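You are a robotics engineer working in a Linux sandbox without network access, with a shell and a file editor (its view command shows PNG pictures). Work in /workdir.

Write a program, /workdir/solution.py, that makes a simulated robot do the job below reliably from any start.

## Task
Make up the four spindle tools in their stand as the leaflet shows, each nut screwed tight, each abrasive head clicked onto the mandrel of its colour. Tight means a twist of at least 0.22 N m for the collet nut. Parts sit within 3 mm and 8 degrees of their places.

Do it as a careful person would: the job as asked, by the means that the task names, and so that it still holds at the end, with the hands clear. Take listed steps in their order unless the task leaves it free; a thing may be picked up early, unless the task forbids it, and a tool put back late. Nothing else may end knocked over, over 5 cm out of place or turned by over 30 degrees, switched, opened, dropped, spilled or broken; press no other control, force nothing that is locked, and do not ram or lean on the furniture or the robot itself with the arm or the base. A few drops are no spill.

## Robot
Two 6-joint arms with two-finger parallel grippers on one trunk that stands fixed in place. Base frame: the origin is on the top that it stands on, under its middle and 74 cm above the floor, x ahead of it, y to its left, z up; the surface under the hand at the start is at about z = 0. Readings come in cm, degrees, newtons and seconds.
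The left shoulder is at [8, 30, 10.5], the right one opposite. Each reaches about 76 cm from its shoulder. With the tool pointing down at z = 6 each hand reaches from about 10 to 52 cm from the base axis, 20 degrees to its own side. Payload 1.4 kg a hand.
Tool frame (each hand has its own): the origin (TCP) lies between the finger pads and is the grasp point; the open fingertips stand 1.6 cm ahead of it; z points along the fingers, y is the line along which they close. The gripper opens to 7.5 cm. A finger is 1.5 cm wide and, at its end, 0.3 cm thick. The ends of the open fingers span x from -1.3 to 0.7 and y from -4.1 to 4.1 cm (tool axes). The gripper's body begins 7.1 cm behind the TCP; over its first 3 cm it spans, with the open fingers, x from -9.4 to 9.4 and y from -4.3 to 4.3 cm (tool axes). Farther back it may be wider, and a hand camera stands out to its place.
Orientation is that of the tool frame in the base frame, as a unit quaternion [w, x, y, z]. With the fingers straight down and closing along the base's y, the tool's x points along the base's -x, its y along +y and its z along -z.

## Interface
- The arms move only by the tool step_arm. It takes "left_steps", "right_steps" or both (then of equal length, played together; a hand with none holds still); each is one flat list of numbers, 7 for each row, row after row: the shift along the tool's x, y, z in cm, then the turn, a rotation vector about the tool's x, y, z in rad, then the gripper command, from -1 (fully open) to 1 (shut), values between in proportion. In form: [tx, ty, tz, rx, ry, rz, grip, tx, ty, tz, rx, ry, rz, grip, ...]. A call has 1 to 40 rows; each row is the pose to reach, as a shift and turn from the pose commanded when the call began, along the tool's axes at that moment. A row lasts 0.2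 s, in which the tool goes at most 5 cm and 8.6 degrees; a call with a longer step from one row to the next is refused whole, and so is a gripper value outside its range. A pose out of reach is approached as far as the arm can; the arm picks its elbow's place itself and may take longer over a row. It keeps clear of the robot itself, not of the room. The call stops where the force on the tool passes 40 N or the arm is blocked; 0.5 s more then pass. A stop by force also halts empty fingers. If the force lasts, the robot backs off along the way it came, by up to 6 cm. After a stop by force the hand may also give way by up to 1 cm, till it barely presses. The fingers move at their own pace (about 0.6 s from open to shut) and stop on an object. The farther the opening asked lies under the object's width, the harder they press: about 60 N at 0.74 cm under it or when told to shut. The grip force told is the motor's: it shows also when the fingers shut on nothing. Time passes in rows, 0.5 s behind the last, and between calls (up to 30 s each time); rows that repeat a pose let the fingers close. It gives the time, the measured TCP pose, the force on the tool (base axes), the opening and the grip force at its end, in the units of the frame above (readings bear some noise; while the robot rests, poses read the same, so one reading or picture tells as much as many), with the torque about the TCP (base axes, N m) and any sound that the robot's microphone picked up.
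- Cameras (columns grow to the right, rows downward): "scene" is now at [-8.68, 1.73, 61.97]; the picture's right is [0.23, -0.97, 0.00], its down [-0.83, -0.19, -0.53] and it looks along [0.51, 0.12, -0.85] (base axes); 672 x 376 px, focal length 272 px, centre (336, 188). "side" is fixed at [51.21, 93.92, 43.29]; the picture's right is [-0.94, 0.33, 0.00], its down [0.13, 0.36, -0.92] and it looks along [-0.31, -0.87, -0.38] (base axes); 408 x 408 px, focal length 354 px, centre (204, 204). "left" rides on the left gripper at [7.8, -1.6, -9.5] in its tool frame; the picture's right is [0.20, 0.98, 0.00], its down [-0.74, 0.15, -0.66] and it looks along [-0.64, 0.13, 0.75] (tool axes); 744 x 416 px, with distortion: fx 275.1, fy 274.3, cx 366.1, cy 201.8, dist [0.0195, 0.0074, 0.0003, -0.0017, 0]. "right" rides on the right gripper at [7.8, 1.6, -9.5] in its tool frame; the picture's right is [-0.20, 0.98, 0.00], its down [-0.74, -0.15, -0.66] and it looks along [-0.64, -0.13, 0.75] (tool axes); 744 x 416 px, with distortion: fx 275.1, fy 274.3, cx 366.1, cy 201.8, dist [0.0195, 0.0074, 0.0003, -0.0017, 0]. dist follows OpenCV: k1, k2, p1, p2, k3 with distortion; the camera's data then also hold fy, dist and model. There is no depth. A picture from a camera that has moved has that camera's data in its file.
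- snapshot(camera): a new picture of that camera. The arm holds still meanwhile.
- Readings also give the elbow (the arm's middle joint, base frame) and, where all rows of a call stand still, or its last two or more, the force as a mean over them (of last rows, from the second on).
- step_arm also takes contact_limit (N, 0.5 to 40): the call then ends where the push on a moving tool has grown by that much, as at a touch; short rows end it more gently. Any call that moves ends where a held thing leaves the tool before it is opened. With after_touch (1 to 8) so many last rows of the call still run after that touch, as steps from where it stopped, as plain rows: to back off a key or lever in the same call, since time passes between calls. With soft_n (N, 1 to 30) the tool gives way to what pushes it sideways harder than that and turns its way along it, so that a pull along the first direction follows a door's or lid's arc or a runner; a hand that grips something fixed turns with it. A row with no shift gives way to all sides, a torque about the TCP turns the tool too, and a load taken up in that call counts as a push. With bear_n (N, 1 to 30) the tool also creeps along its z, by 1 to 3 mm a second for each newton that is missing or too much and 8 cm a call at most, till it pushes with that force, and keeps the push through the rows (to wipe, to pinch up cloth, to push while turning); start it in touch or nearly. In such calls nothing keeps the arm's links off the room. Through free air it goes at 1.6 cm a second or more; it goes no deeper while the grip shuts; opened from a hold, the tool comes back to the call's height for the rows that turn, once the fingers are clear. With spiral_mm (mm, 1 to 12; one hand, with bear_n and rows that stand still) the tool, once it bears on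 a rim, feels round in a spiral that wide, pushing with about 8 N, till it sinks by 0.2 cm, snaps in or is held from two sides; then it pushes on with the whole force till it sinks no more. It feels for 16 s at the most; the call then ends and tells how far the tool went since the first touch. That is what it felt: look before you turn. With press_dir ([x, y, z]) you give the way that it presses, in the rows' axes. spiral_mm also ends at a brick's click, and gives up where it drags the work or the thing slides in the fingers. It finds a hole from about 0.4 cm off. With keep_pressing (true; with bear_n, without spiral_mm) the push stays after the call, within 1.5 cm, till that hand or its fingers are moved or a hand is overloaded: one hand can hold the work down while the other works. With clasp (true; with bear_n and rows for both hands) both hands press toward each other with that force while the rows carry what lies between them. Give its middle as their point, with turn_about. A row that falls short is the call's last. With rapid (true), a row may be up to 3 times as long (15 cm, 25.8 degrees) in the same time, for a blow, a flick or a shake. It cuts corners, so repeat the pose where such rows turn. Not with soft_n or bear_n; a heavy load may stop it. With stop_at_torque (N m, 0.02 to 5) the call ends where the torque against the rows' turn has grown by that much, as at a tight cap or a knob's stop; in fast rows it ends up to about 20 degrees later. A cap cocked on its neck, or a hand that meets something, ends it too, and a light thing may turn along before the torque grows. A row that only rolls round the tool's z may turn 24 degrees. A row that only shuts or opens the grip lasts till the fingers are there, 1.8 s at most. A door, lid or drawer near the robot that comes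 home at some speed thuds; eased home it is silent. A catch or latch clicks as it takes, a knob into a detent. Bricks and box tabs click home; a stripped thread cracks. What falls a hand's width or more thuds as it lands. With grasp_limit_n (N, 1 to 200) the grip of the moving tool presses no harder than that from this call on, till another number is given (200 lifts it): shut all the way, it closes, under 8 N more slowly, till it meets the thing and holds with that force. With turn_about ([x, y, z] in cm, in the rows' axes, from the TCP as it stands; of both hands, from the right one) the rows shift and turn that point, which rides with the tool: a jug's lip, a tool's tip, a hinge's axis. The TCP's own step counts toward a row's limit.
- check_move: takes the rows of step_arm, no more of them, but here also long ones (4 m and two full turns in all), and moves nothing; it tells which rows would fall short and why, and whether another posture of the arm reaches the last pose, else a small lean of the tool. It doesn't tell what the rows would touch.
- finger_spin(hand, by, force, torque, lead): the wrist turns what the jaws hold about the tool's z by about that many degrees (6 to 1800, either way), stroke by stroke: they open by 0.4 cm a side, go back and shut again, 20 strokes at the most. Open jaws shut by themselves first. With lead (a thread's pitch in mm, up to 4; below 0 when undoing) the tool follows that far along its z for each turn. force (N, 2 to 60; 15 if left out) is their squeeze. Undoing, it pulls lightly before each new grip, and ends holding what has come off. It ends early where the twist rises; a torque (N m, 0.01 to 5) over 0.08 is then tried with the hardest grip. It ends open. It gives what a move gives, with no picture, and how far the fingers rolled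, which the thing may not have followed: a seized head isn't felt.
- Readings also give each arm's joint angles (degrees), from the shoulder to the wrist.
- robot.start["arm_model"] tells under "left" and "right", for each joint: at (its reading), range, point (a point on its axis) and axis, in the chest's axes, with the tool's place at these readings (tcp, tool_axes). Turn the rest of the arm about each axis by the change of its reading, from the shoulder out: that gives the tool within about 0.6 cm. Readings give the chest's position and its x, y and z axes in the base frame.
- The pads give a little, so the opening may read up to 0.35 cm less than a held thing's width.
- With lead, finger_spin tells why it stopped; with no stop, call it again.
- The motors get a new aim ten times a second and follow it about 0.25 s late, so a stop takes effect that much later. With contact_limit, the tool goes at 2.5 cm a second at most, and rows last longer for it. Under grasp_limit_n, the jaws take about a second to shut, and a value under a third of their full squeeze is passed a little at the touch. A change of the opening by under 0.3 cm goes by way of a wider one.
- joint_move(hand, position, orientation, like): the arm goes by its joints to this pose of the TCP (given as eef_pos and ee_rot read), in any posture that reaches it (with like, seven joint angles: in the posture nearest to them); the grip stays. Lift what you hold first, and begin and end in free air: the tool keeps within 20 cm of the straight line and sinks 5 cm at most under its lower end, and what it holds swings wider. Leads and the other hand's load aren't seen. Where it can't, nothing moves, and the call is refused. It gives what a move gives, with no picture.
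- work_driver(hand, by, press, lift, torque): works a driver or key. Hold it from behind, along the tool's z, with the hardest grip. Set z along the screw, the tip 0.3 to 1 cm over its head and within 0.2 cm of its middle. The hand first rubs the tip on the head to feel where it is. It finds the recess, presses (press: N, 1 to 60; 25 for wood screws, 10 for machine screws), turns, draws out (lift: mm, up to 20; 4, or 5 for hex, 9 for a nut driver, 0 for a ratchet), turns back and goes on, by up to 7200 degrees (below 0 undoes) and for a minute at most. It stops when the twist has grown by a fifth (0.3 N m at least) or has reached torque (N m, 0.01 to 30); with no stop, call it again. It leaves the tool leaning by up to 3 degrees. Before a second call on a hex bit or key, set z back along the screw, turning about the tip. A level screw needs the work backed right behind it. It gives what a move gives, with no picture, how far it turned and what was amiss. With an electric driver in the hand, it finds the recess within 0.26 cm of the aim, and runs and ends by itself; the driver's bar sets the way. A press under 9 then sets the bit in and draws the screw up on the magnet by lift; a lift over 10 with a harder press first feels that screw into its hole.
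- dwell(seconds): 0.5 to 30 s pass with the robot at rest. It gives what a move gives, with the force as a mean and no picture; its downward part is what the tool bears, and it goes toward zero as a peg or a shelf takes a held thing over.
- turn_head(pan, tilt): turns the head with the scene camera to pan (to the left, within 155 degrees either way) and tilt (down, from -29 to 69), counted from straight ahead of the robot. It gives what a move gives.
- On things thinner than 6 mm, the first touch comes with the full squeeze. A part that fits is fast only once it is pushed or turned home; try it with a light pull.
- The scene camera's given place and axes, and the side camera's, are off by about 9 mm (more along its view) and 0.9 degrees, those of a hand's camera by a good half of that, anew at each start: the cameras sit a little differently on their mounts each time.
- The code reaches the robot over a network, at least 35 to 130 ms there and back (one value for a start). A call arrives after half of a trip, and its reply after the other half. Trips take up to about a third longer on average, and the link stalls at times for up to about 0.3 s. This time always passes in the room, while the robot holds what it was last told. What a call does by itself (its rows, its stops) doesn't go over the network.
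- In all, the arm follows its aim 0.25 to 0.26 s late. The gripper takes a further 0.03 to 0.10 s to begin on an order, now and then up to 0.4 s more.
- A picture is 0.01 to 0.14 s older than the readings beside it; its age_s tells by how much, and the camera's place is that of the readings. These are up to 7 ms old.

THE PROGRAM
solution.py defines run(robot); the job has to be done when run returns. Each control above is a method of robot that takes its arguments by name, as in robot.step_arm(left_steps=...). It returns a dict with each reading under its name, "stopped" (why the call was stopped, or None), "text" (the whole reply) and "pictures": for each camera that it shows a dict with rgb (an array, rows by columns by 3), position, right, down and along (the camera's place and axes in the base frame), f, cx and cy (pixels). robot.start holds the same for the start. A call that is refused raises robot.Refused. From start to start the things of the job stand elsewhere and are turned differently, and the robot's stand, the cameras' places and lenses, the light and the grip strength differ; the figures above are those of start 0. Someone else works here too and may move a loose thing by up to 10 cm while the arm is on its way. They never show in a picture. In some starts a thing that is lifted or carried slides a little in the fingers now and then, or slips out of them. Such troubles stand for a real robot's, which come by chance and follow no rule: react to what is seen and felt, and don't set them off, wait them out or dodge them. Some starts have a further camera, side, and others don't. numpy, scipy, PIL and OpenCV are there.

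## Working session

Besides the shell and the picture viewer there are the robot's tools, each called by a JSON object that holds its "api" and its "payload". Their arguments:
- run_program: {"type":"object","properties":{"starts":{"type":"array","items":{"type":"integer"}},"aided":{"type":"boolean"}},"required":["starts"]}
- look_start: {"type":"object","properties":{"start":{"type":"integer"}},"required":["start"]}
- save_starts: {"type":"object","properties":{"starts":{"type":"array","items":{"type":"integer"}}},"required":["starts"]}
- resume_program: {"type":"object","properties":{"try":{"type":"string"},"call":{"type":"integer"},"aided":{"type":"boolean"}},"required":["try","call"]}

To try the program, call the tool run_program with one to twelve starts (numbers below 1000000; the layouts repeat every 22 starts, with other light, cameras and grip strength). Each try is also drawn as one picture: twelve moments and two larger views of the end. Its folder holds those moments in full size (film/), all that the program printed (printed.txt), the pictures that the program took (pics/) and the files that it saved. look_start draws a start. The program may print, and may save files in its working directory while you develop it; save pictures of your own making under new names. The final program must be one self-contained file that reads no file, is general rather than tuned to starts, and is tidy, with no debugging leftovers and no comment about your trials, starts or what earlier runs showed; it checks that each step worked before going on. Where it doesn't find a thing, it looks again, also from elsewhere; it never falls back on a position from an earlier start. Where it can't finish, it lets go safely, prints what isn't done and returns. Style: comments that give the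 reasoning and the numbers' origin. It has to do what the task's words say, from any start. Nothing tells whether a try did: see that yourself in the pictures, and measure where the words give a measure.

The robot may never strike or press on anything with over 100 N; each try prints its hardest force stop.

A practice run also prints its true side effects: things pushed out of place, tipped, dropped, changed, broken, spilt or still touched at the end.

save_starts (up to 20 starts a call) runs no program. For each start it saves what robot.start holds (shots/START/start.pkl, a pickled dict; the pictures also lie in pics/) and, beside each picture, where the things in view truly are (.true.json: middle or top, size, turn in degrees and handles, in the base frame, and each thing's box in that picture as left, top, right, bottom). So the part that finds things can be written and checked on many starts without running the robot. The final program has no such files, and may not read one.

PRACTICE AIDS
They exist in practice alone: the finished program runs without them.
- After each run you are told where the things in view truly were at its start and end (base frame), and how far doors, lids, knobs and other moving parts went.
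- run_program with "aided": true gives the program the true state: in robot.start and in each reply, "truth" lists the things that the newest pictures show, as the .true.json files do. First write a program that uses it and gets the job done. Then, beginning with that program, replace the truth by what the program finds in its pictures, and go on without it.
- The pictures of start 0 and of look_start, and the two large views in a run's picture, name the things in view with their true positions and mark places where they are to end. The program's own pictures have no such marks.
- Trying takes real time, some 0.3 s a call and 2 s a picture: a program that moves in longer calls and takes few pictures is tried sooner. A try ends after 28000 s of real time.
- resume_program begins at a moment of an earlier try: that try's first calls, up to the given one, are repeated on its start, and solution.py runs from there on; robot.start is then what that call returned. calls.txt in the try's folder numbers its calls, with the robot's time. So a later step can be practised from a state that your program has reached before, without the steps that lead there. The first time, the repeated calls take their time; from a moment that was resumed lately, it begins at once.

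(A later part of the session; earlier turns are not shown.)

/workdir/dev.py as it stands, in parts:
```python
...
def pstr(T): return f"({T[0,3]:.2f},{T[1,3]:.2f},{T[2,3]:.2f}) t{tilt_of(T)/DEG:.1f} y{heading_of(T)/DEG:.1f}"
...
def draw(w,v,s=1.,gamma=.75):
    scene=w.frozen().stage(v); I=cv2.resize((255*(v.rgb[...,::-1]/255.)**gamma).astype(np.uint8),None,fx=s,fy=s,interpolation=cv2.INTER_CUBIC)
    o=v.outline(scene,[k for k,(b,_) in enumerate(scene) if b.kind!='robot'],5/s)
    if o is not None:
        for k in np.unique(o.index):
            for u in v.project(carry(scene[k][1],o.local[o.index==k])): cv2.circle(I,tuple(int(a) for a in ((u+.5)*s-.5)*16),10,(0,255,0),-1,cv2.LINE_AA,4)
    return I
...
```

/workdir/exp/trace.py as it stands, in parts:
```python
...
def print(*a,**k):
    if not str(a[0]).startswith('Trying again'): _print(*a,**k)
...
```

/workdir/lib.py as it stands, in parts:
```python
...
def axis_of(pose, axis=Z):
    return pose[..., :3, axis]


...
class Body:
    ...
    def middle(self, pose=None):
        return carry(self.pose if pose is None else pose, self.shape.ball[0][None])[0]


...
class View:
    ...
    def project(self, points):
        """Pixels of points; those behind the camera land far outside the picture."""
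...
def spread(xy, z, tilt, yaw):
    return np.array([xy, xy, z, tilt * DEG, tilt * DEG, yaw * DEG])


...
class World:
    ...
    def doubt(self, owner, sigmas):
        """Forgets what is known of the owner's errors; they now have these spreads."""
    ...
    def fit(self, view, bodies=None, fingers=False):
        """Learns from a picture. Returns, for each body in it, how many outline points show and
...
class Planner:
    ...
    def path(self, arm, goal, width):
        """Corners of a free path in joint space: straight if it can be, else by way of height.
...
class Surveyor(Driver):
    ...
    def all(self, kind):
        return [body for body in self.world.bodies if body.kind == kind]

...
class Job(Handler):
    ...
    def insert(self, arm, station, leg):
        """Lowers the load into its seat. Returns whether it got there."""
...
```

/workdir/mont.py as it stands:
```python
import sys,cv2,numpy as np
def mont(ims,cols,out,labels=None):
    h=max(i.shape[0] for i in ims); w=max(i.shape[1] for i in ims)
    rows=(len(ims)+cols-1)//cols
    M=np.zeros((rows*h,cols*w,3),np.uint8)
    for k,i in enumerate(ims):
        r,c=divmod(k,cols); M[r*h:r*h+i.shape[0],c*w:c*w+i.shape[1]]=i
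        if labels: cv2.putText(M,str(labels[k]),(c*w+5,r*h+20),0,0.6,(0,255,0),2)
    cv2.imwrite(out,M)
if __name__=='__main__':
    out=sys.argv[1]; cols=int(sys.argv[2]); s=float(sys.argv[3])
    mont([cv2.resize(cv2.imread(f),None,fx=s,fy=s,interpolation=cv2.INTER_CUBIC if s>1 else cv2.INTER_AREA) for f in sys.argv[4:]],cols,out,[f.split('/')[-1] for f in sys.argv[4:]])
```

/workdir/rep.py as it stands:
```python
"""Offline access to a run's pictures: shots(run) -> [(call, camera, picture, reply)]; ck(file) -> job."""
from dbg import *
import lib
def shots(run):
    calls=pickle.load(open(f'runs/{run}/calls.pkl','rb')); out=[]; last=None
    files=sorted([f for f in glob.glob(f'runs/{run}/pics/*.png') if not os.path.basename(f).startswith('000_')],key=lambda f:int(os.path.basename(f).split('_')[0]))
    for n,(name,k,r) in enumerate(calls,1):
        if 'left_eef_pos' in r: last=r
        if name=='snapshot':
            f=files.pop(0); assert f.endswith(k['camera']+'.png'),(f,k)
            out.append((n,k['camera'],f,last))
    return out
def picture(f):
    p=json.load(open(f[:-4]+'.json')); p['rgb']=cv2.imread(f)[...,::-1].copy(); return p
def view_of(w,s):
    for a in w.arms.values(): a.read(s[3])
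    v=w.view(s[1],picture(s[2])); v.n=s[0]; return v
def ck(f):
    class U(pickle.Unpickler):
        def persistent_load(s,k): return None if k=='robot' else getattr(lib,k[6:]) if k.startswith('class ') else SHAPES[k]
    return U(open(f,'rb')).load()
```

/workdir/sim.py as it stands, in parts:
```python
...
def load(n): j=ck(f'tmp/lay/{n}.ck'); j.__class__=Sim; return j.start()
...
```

View /workdir/tmp/m.png

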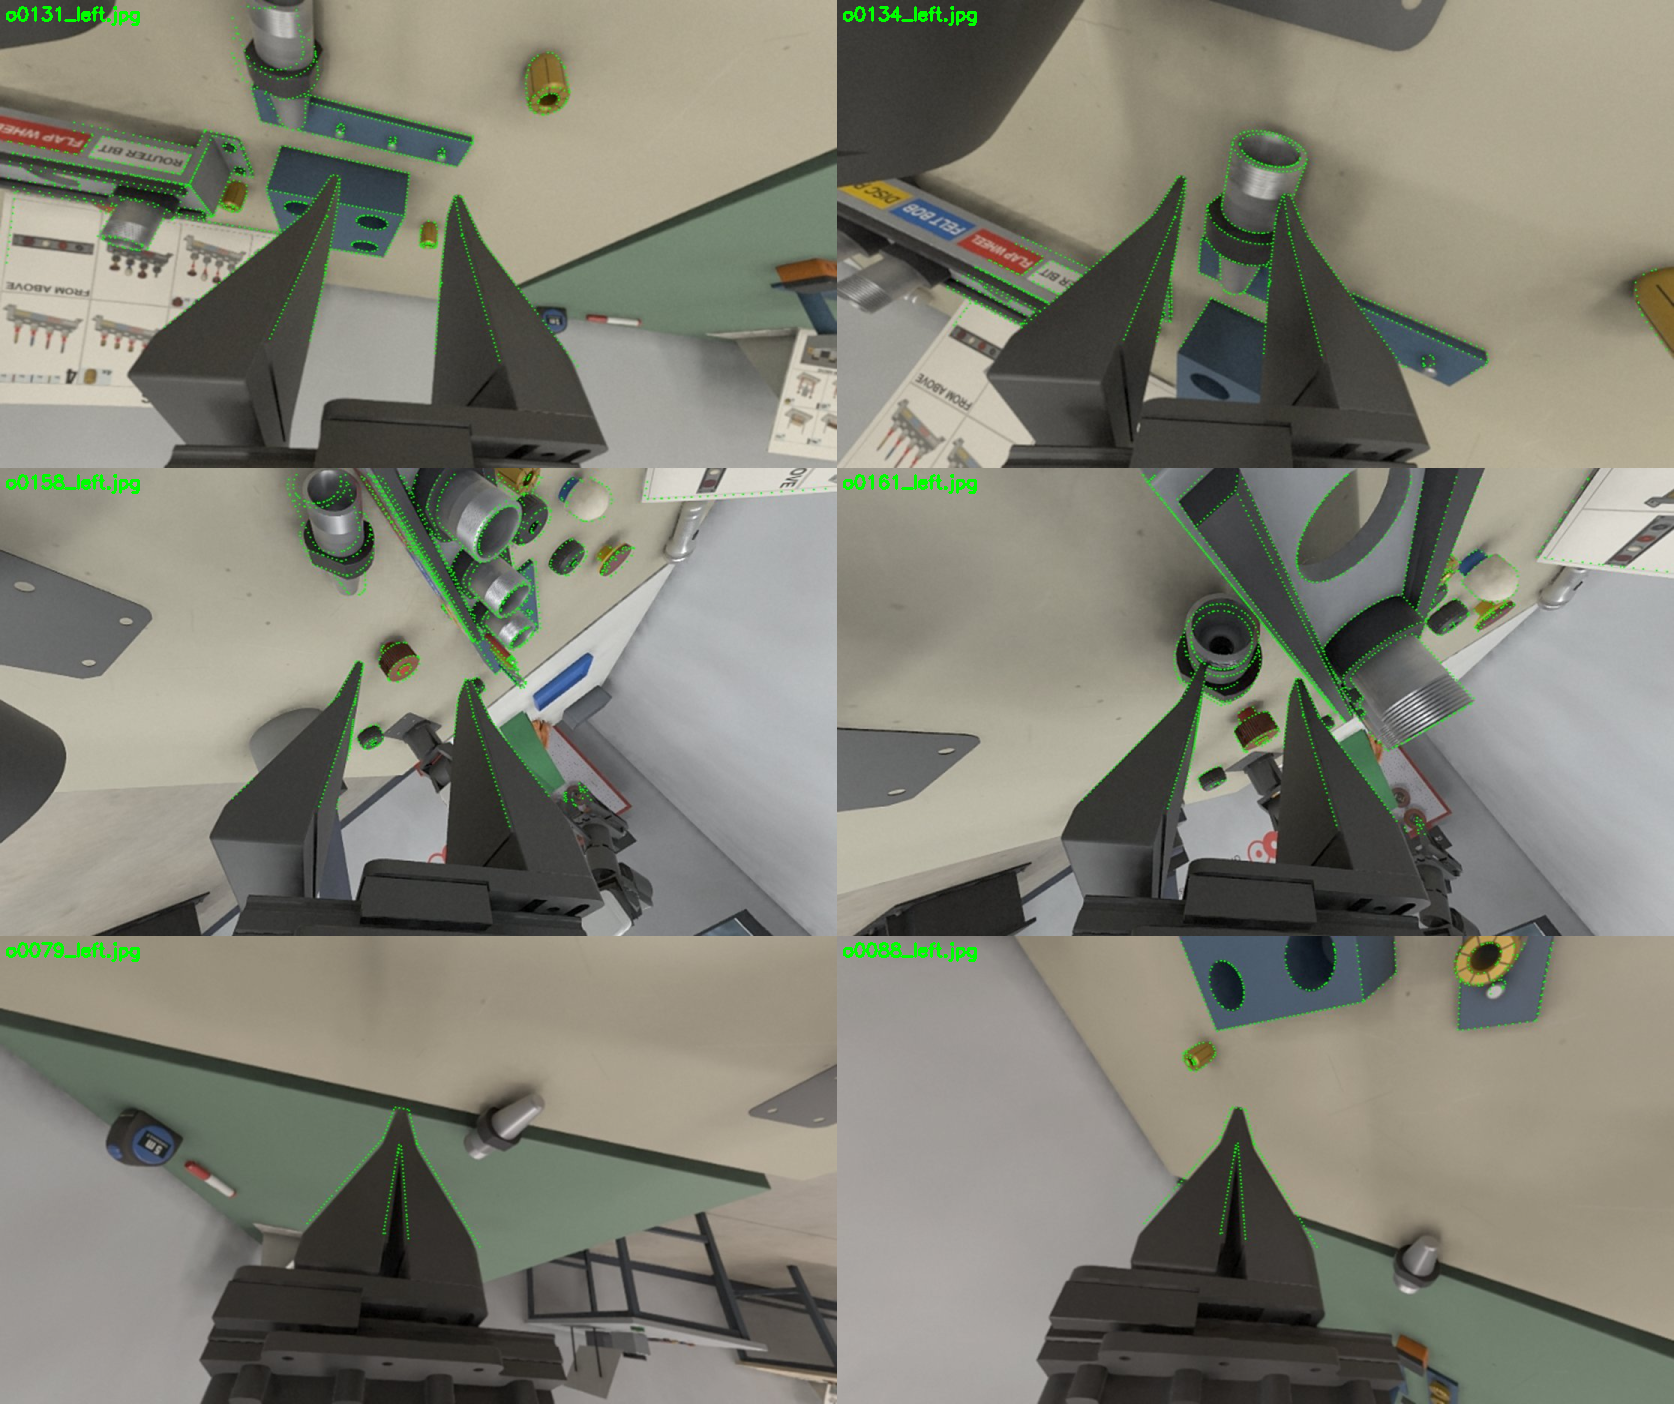

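```bash
cd /workdir; export OMP_NUM_THREADS=1; cat dbg.py | head -30; cat src/c_pictures.py; ls runs/028_start9/*.ck | head -20
```

```text
import pickle,glob,json,os,time,sys
from lib import *
from mont import mont
import data
np.set_printoptions(precision=2,suppress=True,linewidth=170)
def mkview(w,p):
    for a in w.arms.values(): a.read(p['last'])
    v=w.view(p['cam'],p); v.file=os.path.basename(p['file']); return v
def draw(w,v,s=1.,scene=None,gamma=.75):
    scene=scene or w.stage(v); I=cv2.resize((255*(v.rgb[...,::-1]/255.)**gamma).astype(np.uint8),None,fx=s,fy=s,interpolation=cv2.INTER_CUBIC)
    o=v.outline(scene,[k for k,(b,_) in enumerate(scene) if b.kind!='robot'],4/s)
    if o is not None:
        for k in np.unique(o.index):
            for u in v.project(carry(scene[k][1],o.local[o.index==k])): cv2.circle(I,tuple(int(a) for a in ((u+.5)*s-.5)*16),9,(0,255,0),-1,cv2.LINE_AA,4)
    m=(v.cast(v.lattice(4),scene).material==MATERIAL.robot).reshape(-1,len(np.arange(2,v.size[0],4)))
    m=cv2.resize(m.astype(np.uint8),I.shape[1::-1],interpolation=cv2.INTER_NEAREST)>0; I[m,2]=np.minimum(I[m,2].astype(int)+50,255)
    return I
def pstr(T): return f"({T[0,3]:.2f},{T[1,3]:.2f},{T[2,3]:.2f}) t{tilt_of(T)/DEG:.1f} y{np.arctan2(T[1,0],T[0,0])/DEG:.1f}"
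NAME={'collet chuck':'chuck','spring collet':'collet','collet nut':'nut'}
def truth(s): return [(NAME.get(t['name'],t['name']),np.array(t['centre']),t) for t in json.load(open(f'shots/{s%22}/pics/000_scene.true.json'))['things']]
# ---------------------------------------------------------------------------------------------
# Pictures, and what the models would look like in them.
# ---------------------------------------------------------------------------------------------

class Rays:
    """Rays from one eye, with the first surface that each meets: the table, or a body."""

    def __init__(self, eye, directions, scene=(), table=True):
        self.eye, self.directions = eye, directions
        sinking = (directions[:, Z] < -1e-3) & table
        self.depth = np.where(sinking, -eye[Z] / np.minimum(directions[:, Z], -1e-3), 1e3)
        self.material = np.full(len(directions), MATERIAL.table)
        self.index = np.full(len(directions), -1)
        self.normal = np.tile(UP, (len(directions), 1))
        for index, (body, pose) in enumerate(scene):
            self.add(body.shape, pose, index)

    def add(self, shape, pose, index=0):
        def passing(eye, directions, centre, radius):
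            offset = centre - eye
            along = directions @ offset
            return np.flatnonzero((offset @ offset - along**2 < radius**2) & (along > -radius))

        axes = pose[:3, :3]
        near = passing(self.eye, self.directions, place(pose) + axes @ shape.ball[0], shape.ball[1])
        if not len(near):
            return
        eye, directions = (self.eye - place(pose)) @ axes, self.directions[near] @ axes
        for solid in shape.solids:
            close = passing(eye, directions, *solid.ball)
            if not len(close):
                continue
            rate = directions[close] @ solid.planes[:, :3].T + 1e-12
            depth = -(solid.planes[:, :3] @ eye + solid.planes[:, 3]) / rate
            entries = np.where(rate < 0, depth, -1e9)
            entry, leave = entries.max(1), np.where(rate >= 0, depth, 1e9).min(1)
            hit = (0 < entry) & (entry < leave) & (entry < self.depth[near[close]])
            rays = near[close[hit]]
            self.depth[rays], self.material[rays], self.index[rays] = entry[hit], solid.material, index
            self.normal[rays] = solid.planes[entries[hit].argmax(1), :3] @ axes.T

    def points(self):
        return self.eye + self.directions * self.depth[:, None]


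class View:
    """One picture, with the arms' readings at the time. World.stage gives it its pose."""

    def __init__(self, camera, picture, postures):
        self.camera, self.postures = camera, postures
        self.rgb = np.ascontiguousarray(picture['rgb'], np.uint8)
        self.size = np.array(self.rgb.shape[1::-1])
        self.focal = np.array([picture['f'], picture.get('fy', picture['f'])])
        self.centre = np.array([picture['cx'], picture['cy']])
        self.lens = np.array(picture.get('dist', np.zeros(5)), float)
        self.told = shift(picture['position'])
        axes = np.transpose([picture[name] for name in ('right', 'down', 'along')])
        self.told[:3, :3] = Rotation.from_matrix(axes).as_matrix()
        self.pose, self.frames, self.cells, self.fitted = self.told, None, None, False

    def project(self, points):
        """Pixels of points; those behind the camera land far outside the picture."""
        local = (points - place(self.pose)) @ self.pose[:3, :3]
        depth = np.maximum(local[..., Z], .3)
        x, y = np.clip(local[..., X] / depth, -3, 3), np.clip(local[..., Y] / depth, -3, 3)
        k1, k2, p1, p2 = self.lens[:4]
        square = x * x + y * y
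        gain = 1 + square * (k1 + k2 * square) + 2 * (p1 * y + p2 * x)
        pixels = np.stack([x * gain + p2 * square, y * gain + p1 * square], -1)
        return np.where(local[..., Z:] > .3, pixels * self.focal + self.centre, -3000)

    def directions(self, pixels):
        matrix = np.vstack([np.c_[np.diag(self.focal), self.centre], UP])
        flat = cv2.undistortPoints(pixels.astype(float).reshape(-1, 1, 2), matrix, self.lens)[:, 0]
        return unit(np.c_[flat, np.ones(len(flat))] @ self.pose[:3, :3].T)

    def cast(self, pixels, scene):
        return Rays(place(self.pose), self.directions(pixels), scene)

    def lattice(self, stride):
        rows, columns = grid(*[np.arange(stride // 2, n, stride) for n in self.size[::-1]])
        return np.c_[columns, rows]

    def shows(self, pixels, margin=2):
        return ((pixels > margin) & (pixels < self.size - 1 - margin)).all(-1)

    def cells_at(self, pixels):
        pixels = np.clip(pixels + .5, 0, self.size - 1).astype(np.int32)
        return self.cells[pixels[..., 1], pixels[..., 0]]

    def flow(self, points):
        """How the pixels of points move with a twist of space: n x 2 x 6."""
        moved = self.project(points[:, None] + .01 * np.eye(3)) - self.project(points)[:, None]
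        by_shift = np.swapaxes(moved, 1, 2) / .01
        return np.concatenate([by_shift, np.cross(points[:, None], by_shift)], -1)

    def outline(self, scene, wanted, spacing):
        """Evenly spaced points on the visible edges of some bodies, with what lies each side."""
        eye, found = place(self.pose), []
        for index in wanted:
            body, pose = scene[index]
            local_eye = (eye - place(pose)) @ pose[:3, :3]
            facing = np.einsum('efk,ek->ef', body.shape.flanks, local_eye - body.shape.edges[:, 0]) > 0
            edges = body.shape.edges[facing.any(1) & (body.shape.sharp | ~facing.all(1))]
            # Long edges are cut into pieces of 2 cm, since near pieces look longer than far ones.
            pieces = np.ceil(norm(edges[:, 1] - edges[:, 0]) / 2).astype(int)
            edge = np.repeat(np.arange(len(edges)), pieces)
            run = (edges[edge, 1] - edges[edge, 0]) / pieces[edge, None]
            start = edges[edge, 0] + run * (np.arange(len(edge)) - np.searchsorted(edge, edge))[:, None]
            sight = start + run / 2 - local_eye
            count = norm(np.cross(run, sight)) / np.maximum(norm(sight), 4)**2 * self.focal[0] / spacing
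            marks = np.arange(.5, count.sum())
            k = np.searchsorted(count.cumsum(), marks)
            points = start[k] + run[k] * ((count.cumsum()[k] - marks) / count[k])[:, None]
            found.append((np.full(len(k), index), points, carry(pose, points),
                          carry(pose, points + .01 * unit(run[k]))))
        index, local, points, ahead = map(np.concatenate, zip(*found))
        pixels = self.project(points)
        keep = np.flatnonzero(self.shows(pixels, 5))
        if not len(keep):
            return None
        normals = unit(self.project(ahead[keep]) - pixels[keep])[:, ::-1] * (1, -1)
        beside = self.directions(np.vstack([pixels[keep] - 1.5 * normals, pixels[keep] + 1.5 * normals]))
        rays = Rays(eye, np.vstack([unit(points[keep] - eye), beside]), scene)
        behind = norm(points[keep] - eye) - rays.depth.reshape(3, -1)
        sides, facets = rays.material.reshape(3, -1)[1:], rays.normal.reshape(3, -1, 3)[1:]
        visible = (behind[0] < .04) & (behind.max(0) < 1.2) & (sides != MATERIAL.robot).all(0)
        visible &= (sides[0] != sides[1]) | ((facets[0] * facets[1]).sum(1) < .7)
        keep = keep[visible]
        if not len(keep):
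            return None
        return SimpleNamespace(index=index[keep], local=local[keep], normals=normals[visible],
                               sides=sides[:, visible])

    def edges_near(self, pixels, outline, doubt):
        """For each outline point, the likeliest edge along its normal: offset and quality."""
        offsets = np.arange(-1, 1.001, 1 / 32) * 16
        offsets = offsets[abs(offsets) <= min(2.5 * doubt.max(), 13) + 3]
        line = pixels[:, None] + offsets[:, None] * outline.normals[:, None]
        along = outline.normals[:, None, ::-1] * (1, -1)
        # Three lines average the grain, and the square root evens it between dark and bright.
        profile = np.mean([cv2.remap(self.rgb, (line + k * along).astype(np.float32), None, cv2.INTER_LINEAR,
                                     borderMode=cv2.BORDER_REPLICATE) for k in (-1, 0, 1)], 0)
        profile = 12 * np.sqrt(profile + 8)
        slope = norm(profile[:, 2:] - profile[:, :-2])
        before, peak, after, offsets = slope[:, 2:-4], slope[:, 3:-3], slope[:, 4:-2], offsets[4:-4]
        cells = self.cells_at(line)
        fits = np.minimum(ODDS[outline.sides[0, :, None], cells[:, :-8]] / 2, 1)
        fits += np.minimum(ODDS[outline.sides[1, :, None], cells[:, 8:]] / 2, 1)
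        quality = np.clip((peak - 3) / 10, 0, 1) * (.2 + .4 * fits) * (peak >= before) * (peak > after)
        best = (quality * np.exp(-.5 * (offsets / doubt[:, None])**2)).argmax(1)
        before, peak, after, quality = [a[np.arange(len(best)), best] for a in (before, peak, after, quality)]
        fine = np.clip(.25 * (after - before) / (2 * peak - before - after + 1e-6), -.25, .25)
        return offsets[best] + fine, quality * (abs(offsets[best]) < 3 * doubt)


runs/028_start9/leg_118.ck
runs/028_start9/leg_139.ck
runs/028_start9/leg_155.ck
runs/028_start9/leg_161.ck
runs/028_start9/leg_169.ck
runs/028_start9/leg_182.ck
runs/028_start9/leg_196.ck
runs/028_start9/leg_201.ck
runs/028_start9/leg_209.ck
runs/028_start9/leg_214.ck
runs/028_start9/leg_232.ck
runs/028_start9/leg_250.ck
runs/028_start9/leg_269.ck
runs/028_start9/leg_288.ck
runs/028_start9/leg_308.ck
runs/028_start9/leg_329.ck
runs/028_start9/leg_413.ck
runs/028_start9/leg_498.ck
runs/028_start9/leg_500.ck
runs/028_start9/leg_593.ck
```

```bash
cd /workdir; export OMP_NUM_THREADS=1; cat > tmp/t1.py <<'E'
import sys; sys.path.insert(0,'/workdir')
from rep import *
j=ck('runs/028_start9/leg_155.ck'); w=j.world; S={s[0]:s for s in shots('028_start9')}
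b=[b for b in j.all('chuck') if b not in j.fast][0]
ims=[]
for n in (158,161):
    v=view_of(w,S[n]); w.fit(v,[x for x in w.bodies if x is not b],fingers=True)
    for it in range(3):
        w.doubt(b,spread(.25,.2,4,8)); r=w.fit(v,[b]); print(n,pstr(b.pose),axis_of(b.pose),r.get(b))
    u=v.project(b.middle()[None])[0]*4; I=draw(w,v,4); x,y=int(max(u[0]-300,0)),int(max(u[1]-300,0))
    ims+= [I[y:y+600,x:x+600], cv2.resize(v.rgb[...,::-1],None,fx=4,fy=4,interpolation=cv2.INTER_CUBIC)[y:y+600,x:x+600]]
mont(ims,2,'tmp/m.png')
E
python tmp/t1.py
```

```text
158 (19.04,11.16,0.76) t72.0 y167.7 [0.39 0.87 0.31] (np.int64(177), np.float64(0.9378531073446328))
158 (18.99,11.06,0.64) t72.2 y167.2 [0.4  0.86 0.31] (np.int64(176), np.float64(0.9375))
158 (18.97,11.01,0.59) t72.3 y166.9 [0.4  0.86 0.3 ] (np.int64(177), np.float64(0.9491525423728814))
161 (19.31,11.16,0.34) t86.2 y140.0 [0.68 0.73 0.07] (np.int64(98), np.float64(0.3979591836734694))
161 (19.70,11.26,0.18) t91.6 y116.0 [ 0.89  0.46 -0.03] (np.int64(41), np.float64(0.36585365853658536))
161 (19.53,11.23,0.24) t88.1 y130.3 [0.78 0.63 0.03] (np.int64(80), np.float64(0.275))
```

View /workdir/tmp/m.png

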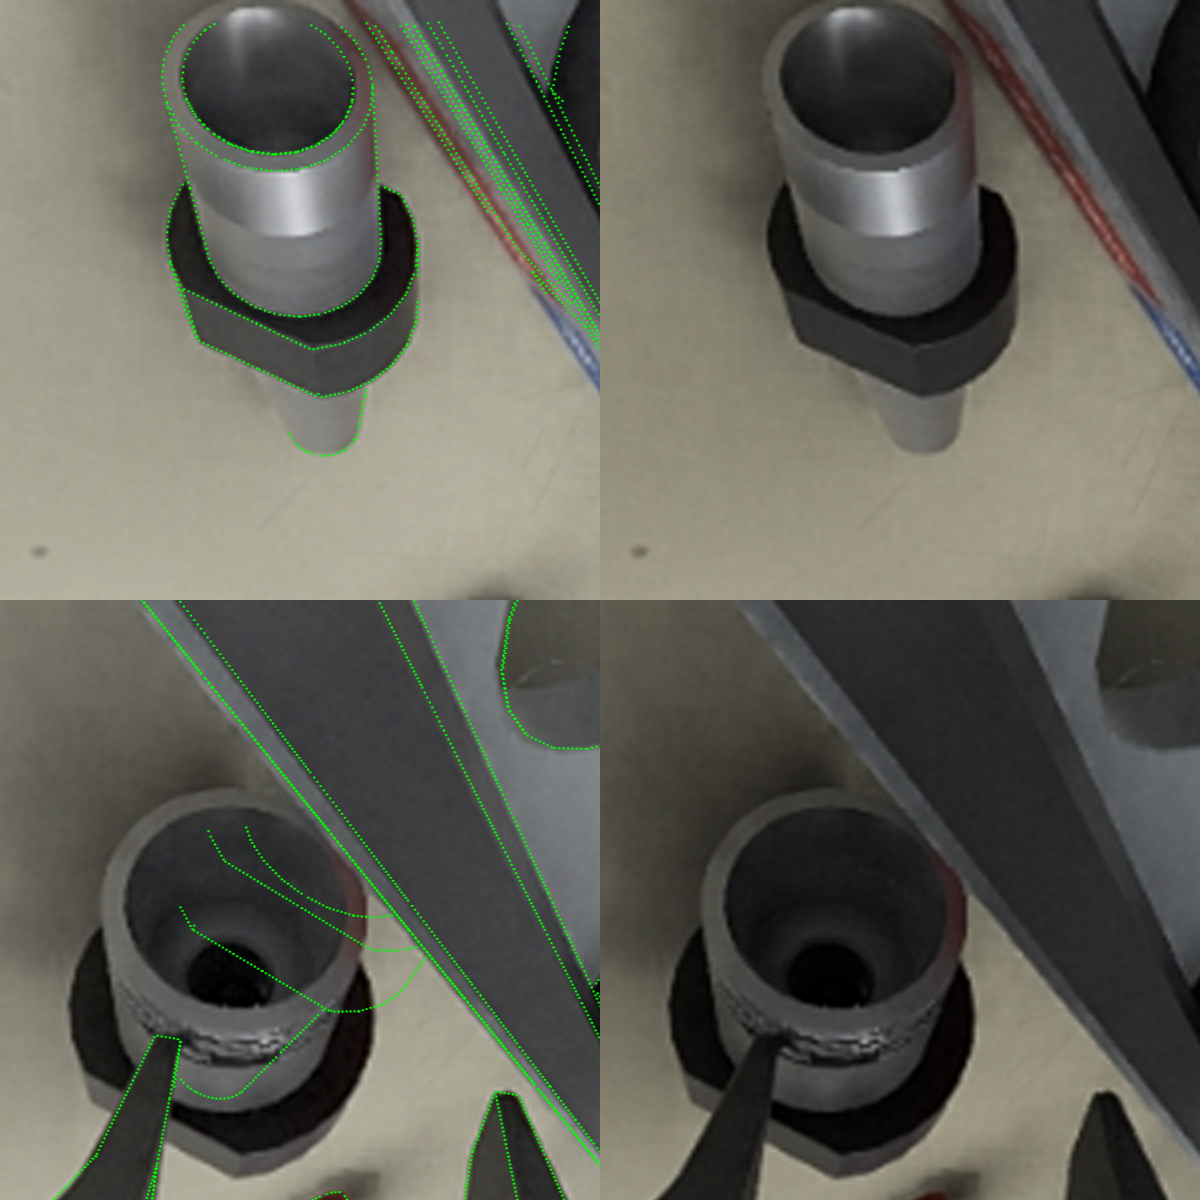

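```bash
cd /workdir; export OMP_NUM_THREADS=1; cat hard2.py; cat top.py; python - <<'E'
import cv2,json,numpy as np
from mont import mont
from dbg import truth
ims=[]
for n,p in ((1,(31.8,-9.6)),(10,(13,34.2)),(12,(29,41.7)),(14,(-1.4,19.8))):
    T=json.load(open(f'shots/{n}/pics/000_scene.true.json'))['things']
    print(n,[(t['name'],t['centre']) for t in T if 'spring' in t['name']])
    ims.append(cv2.resize(cv2.imread(f'shots/{n}/pics/000_scene.png'),None,fx=1.3,fy=1.3,interpolation=cv2.INTER_CUBIC))
mont(ims,2,'tmp/m.png',[1,10,12,14])
E
```

```text
from sim import *
def why(j,arm,q,w,b):
    F=arm.frames(q); out=[]
    for k,B in {6:hand_balls(arm,w),2:LIMB_BALLS[2],3:LIMB_BALLS[3]}.items():
        C=carry(F[k],B[:,:3])[:,None]
        for name,ob,fl in [(o.kind,[(o.shape,o.pose)],-99) for o in j.world.bodies if o is not b]+[('floor',[],0),('foot',[(FOOTINGS,np.eye(4))],-99)]:
            g=gaps(C,B[:,3],ob,fl); out.append((round(g.min(),2),name,k,B[g.argmin()].round(1).tolist()))
    out.append((round(self_gap(arm,q[None],hand_balls(arm,w))[0],2),'self'))
    return sorted(out)[:3]
if __name__=='__main__':
  for n in (1,10,12,14,20):
    j=load(n); quiet(j)
    try: j.finish()
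    except Fail: pass
    level=min(len(s.parts) for s in j.stations); st=[s for s in j.stations if len(s.parts)==level][0]
    b=[b for b in j.all(st.kinds[level]) if b not in j.fast][0]; print(n,b.kind,pstr(b.pose))
    l,s=grid(LEANS,SPINS); G=grasp_of(b.kind,l,s); w=GRIPS[b.kind].width+.7
    for arm in j.arms:
        q=arm.joints_for(b.pose@G); k=np.flatnonzero(joint_room(q)>1*DEG)
        if not len(k): continue
        g=j.planner.clearance(arm,q[k],w,without=(b,j.world.other(arm)))[0]
        for i in np.argsort(-g)[[0,3]]: print('  ',arm.name,f'gap {g[i]:.2f} lean {l[k[i]]/DEG:.0f}',(q[k[i]]/DEG).round(),why(j,arm,q[k[i]],w,b))
"""top.py RUN out.png [z]: top-down mosaic of a survey's hand views (closest steep view per pixel)"""
from rep import *
def mosaic(job,z=0.5,S=7):
    w=job.world; sy=place(job.stand.pose)[1]
    xs=np.arange(72,-6,-1/S); ys=np.arange(sy+66,sy-66,-1/S); P=np.stack(np.broadcast_arrays(xs[:,None],ys[None],z),-1)
    best=np.zeros(P.shape[:2]); I=np.zeros(P.shape,np.uint8)
    for v in job.views:
        if not v.fitted: continue
        sc=w.frozen().stage(v); u=v.project(P).astype(np.float32); d=place(v.pose)-P; q=(d[...,2]/norm(d))**3/norm(d)*v.shows(u)
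        m=v.cast(v.lattice(4),sc); m=((m.material==MATERIAL.robot)|(m.material==MATERIAL.finger)).reshape(-1,len(np.arange(2,v.size[0],4))).astype(np.float32)
        q*=cv2.remap(m,u/4-.5,None,cv2.INTER_LINEAR)<.01
        J=cv2.remap(v.rgb,u,None,cv2.INTER_LINEAR)/w.table_colour[v.camera]*np.array([190,180,160]); k=q>best; I[k]=J[k].clip(0,255); best[k]=q[k]
    I=np.ascontiguousarray(I[...,::-1])
    for b in w.bodies:
        m=b.middle(); cv2.putText(I,b.kind[:3],(int((ys[0]-m[1])*S)+12,int((xs[0]-m[0])*S)-8),0,.4,(0,0,255),1)
    for x in range(0,72,10): cv2.putText(I,str(x),(0,int((xs[0]-x)*S)),0,.35,(0,255,0),1)
    for y in range(-100,100,10): cv2.putText(I,str(y),(int((ys[0]-y)*S),10),0,.35,(0,255,0),1)
    return I
if __name__=='__main__':
    out=[]
    for run in sys.argv[2:]:
        job=ck(glob.glob(f'runs/{run}/survey_*.ck')[0]); out.append(mosaic(job))
    cv2.imwrite(sys.argv[1],np.vstack([o[:540,:920] for o in out]))
1 [('spring collet', [56.9, 1.0, 1.7]), ('spring collet', [33.2, -8.7, 1.1]), ('spring collet', [28.5, 14.5, 1.7]), ('spring collet', [17.1, -9.3, 1.7])]
10 [('spring collet', [38.6, 23.7, 1.7]), ('spring collet', [37.1, 54.9, 1.7]), ('spring collet', [12.9, 34.4, 1.7]), ('spring collet', [53.2, 44.4, 1.7])]
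12 [('spring collet', [28.0, 43.0, 1.1]), ('spring collet', [12.1, 18.7, 1.7]), ('spring collet', [52.3, 38.1, 1.7]), ('spring collet', [13.3, 55.8, 1.7])]
14 [('spring collet', [7.2, 7.9, 1.7]), ('spring collet', [21.4, 37.6, 1.7]), ('spring collet', [-1.4, 19.8, 1.7]), ('spring collet', [5.7, 13.0, 1.7])]
```

View /workdir/tmp/m.png

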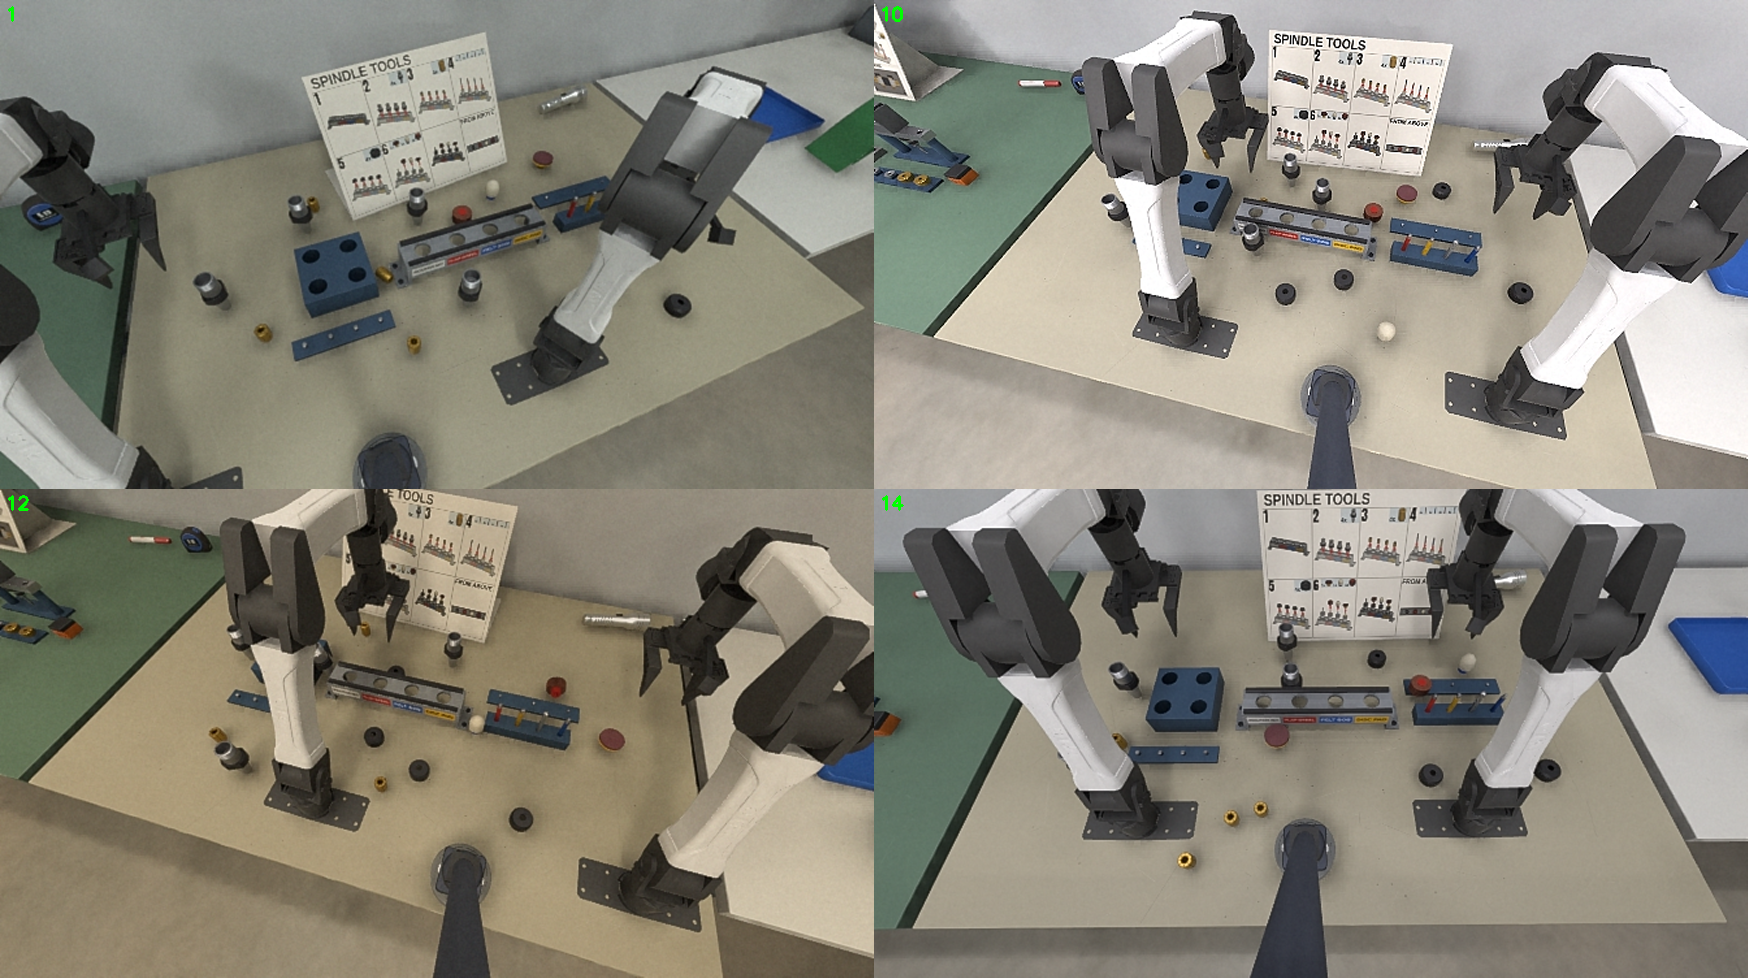

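```bash
cd /workdir; for r in runs/021_* runs/022_* runs/023_* runs/028_*; do [ -f $r/log.txt ] && grep -A12 'slipped out' $r/log.txt | grep -v '^  \[' | grep 'LOSE\|search\|slipped' | cut -c1-130 | sed "s|^|${r#runs/} |" | head -5; done 2>/dev/null | head -60; echo; grep -h 'TROUBLE\|LOSE' runs/028_start0/log.txt runs/028_start16/log.txt runs/028_start18/log.txt runs/028_start19/log.txt | cut -c1-120
```

```text
023_start0 TROUBLE [938] the collet slipped out of the fingers
023_start0 [938 t2306] LOSE collet (41.61,25.86,3.11) t0.3 y21.7
023_start0   search collet 0s (39,27,1.2) t91 g69 m3.0 s0.89 | (38,28,3.5) t175 g61 m3.0 s0.43
023_start10 TROUBLE [209] the chuck slipped out of the fingers
023_start10 [209 t486] LOSE chuck (29.70,13.44,12.63) t4.6 y13.6
023_start10   search chuck 1s (22,12,0.8) t73 g247 m3.3 s0.85 | (21,22,2.2) t95 g199 m2.8 s0.28 | (18,19,9.3) t152 g79 m1.9 s0.24 | (20,17,9.7
023_start2 TROUBLE [144] the chuck slipped out of the fingers
023_start2 [144 t305] LOSE chuck (25.48,-17.83,3.12) t0.5 y151.4
023_start2   search chuck 1s (25,-18,0.0) t0 g244 m2.6 s0.74 | (25,-18,0.0) t0 g201 m2.1 s0.75 | (26,-18,-0.0) t0 g227 m2.4 s0.32 | (34,-17,1
023_start5 TROUBLE [171] the chuck slipped out of the fingers
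023_start5 [171 t349] LOSE chuck (24.53,-24.86,8.97) t16.0 y134.3
023_start5   search chuck 1s (20,-35,2.0) t91 g324 m2.7 s0.43 | (20,-35,2.4) t97 g190 m1.6 s0.34 | (20,-31,9.6) t176 g138 m1.9 s0.20 | (19,-3
028_start0 TROUBLE [78] the chuck slipped out of the fingers
028_start0 [78 t182] LOSE chuck (32.80,48.53,10.73) t12.3 y101.6
028_start0   search chuck 1s (28,59,2.5) t91 g239 m2.9 s0.77 | (28,59,2.5) t91 g221 m2.6 s0.68 | (38,63,2.6) t92 g246 m2.9 s0.38 | (36,61,3.8
028_start5 TROUBLE [75] the chuck slipped out of the fingers
028_start5 [75 t196] LOSE chuck (39.53,34.27,11.10) t45.9 y59.6
028_start5   search chuck 0s (27,44,0.5) t25 g43 m3.3 s0.00 | (32,43,9.5) t157 g41 m2.4 s0.00

TROUBLE [78] the chuck slipped out of the fingers
[78 t182] LOSE chuck (32.80,48.53,10.73) t12.3 y101.6
[218 t411] LOSE collet (52.94,26.86,-0.01) t0.1 y23.1
TROUBLE [218] the collet is not where it was
[729 t1432] LOSE disc pad (48.45,2.75,-0.01) t0.9 y-159.8
[200 t442] LOSE collet (26.53,-0.39,0.00) t0.0 y-2.0
TROUBLE [200] the collet is not where it was
[202 t447] LOSE collet (25.76,-0.30,1.11) t83.2 y84.1
[222 t478] LOSE collet (25.05,-1.47,1.49) t62.8 y-80.7
TROUBLE [222] the collet is not where it was
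TROUBLE [259] the collet would not go in
[367 t687] LOSE disc pad (48.63,-38.72,0.00) t0.0 y-86.5
[655 t1218] LOSE flap wheel (42.92,-12.32,0.01) t0.0 y-110.7
TROUBLE [655] the flap wheel is not where it was
[679 t1254] LOSE flap wheel (43.10,-11.93,0.00) t0.0 y-91.9
TROUBLE [679] the flap wheel is not where it was
TROUBLE [342] the fingers did not shut on the nut
```

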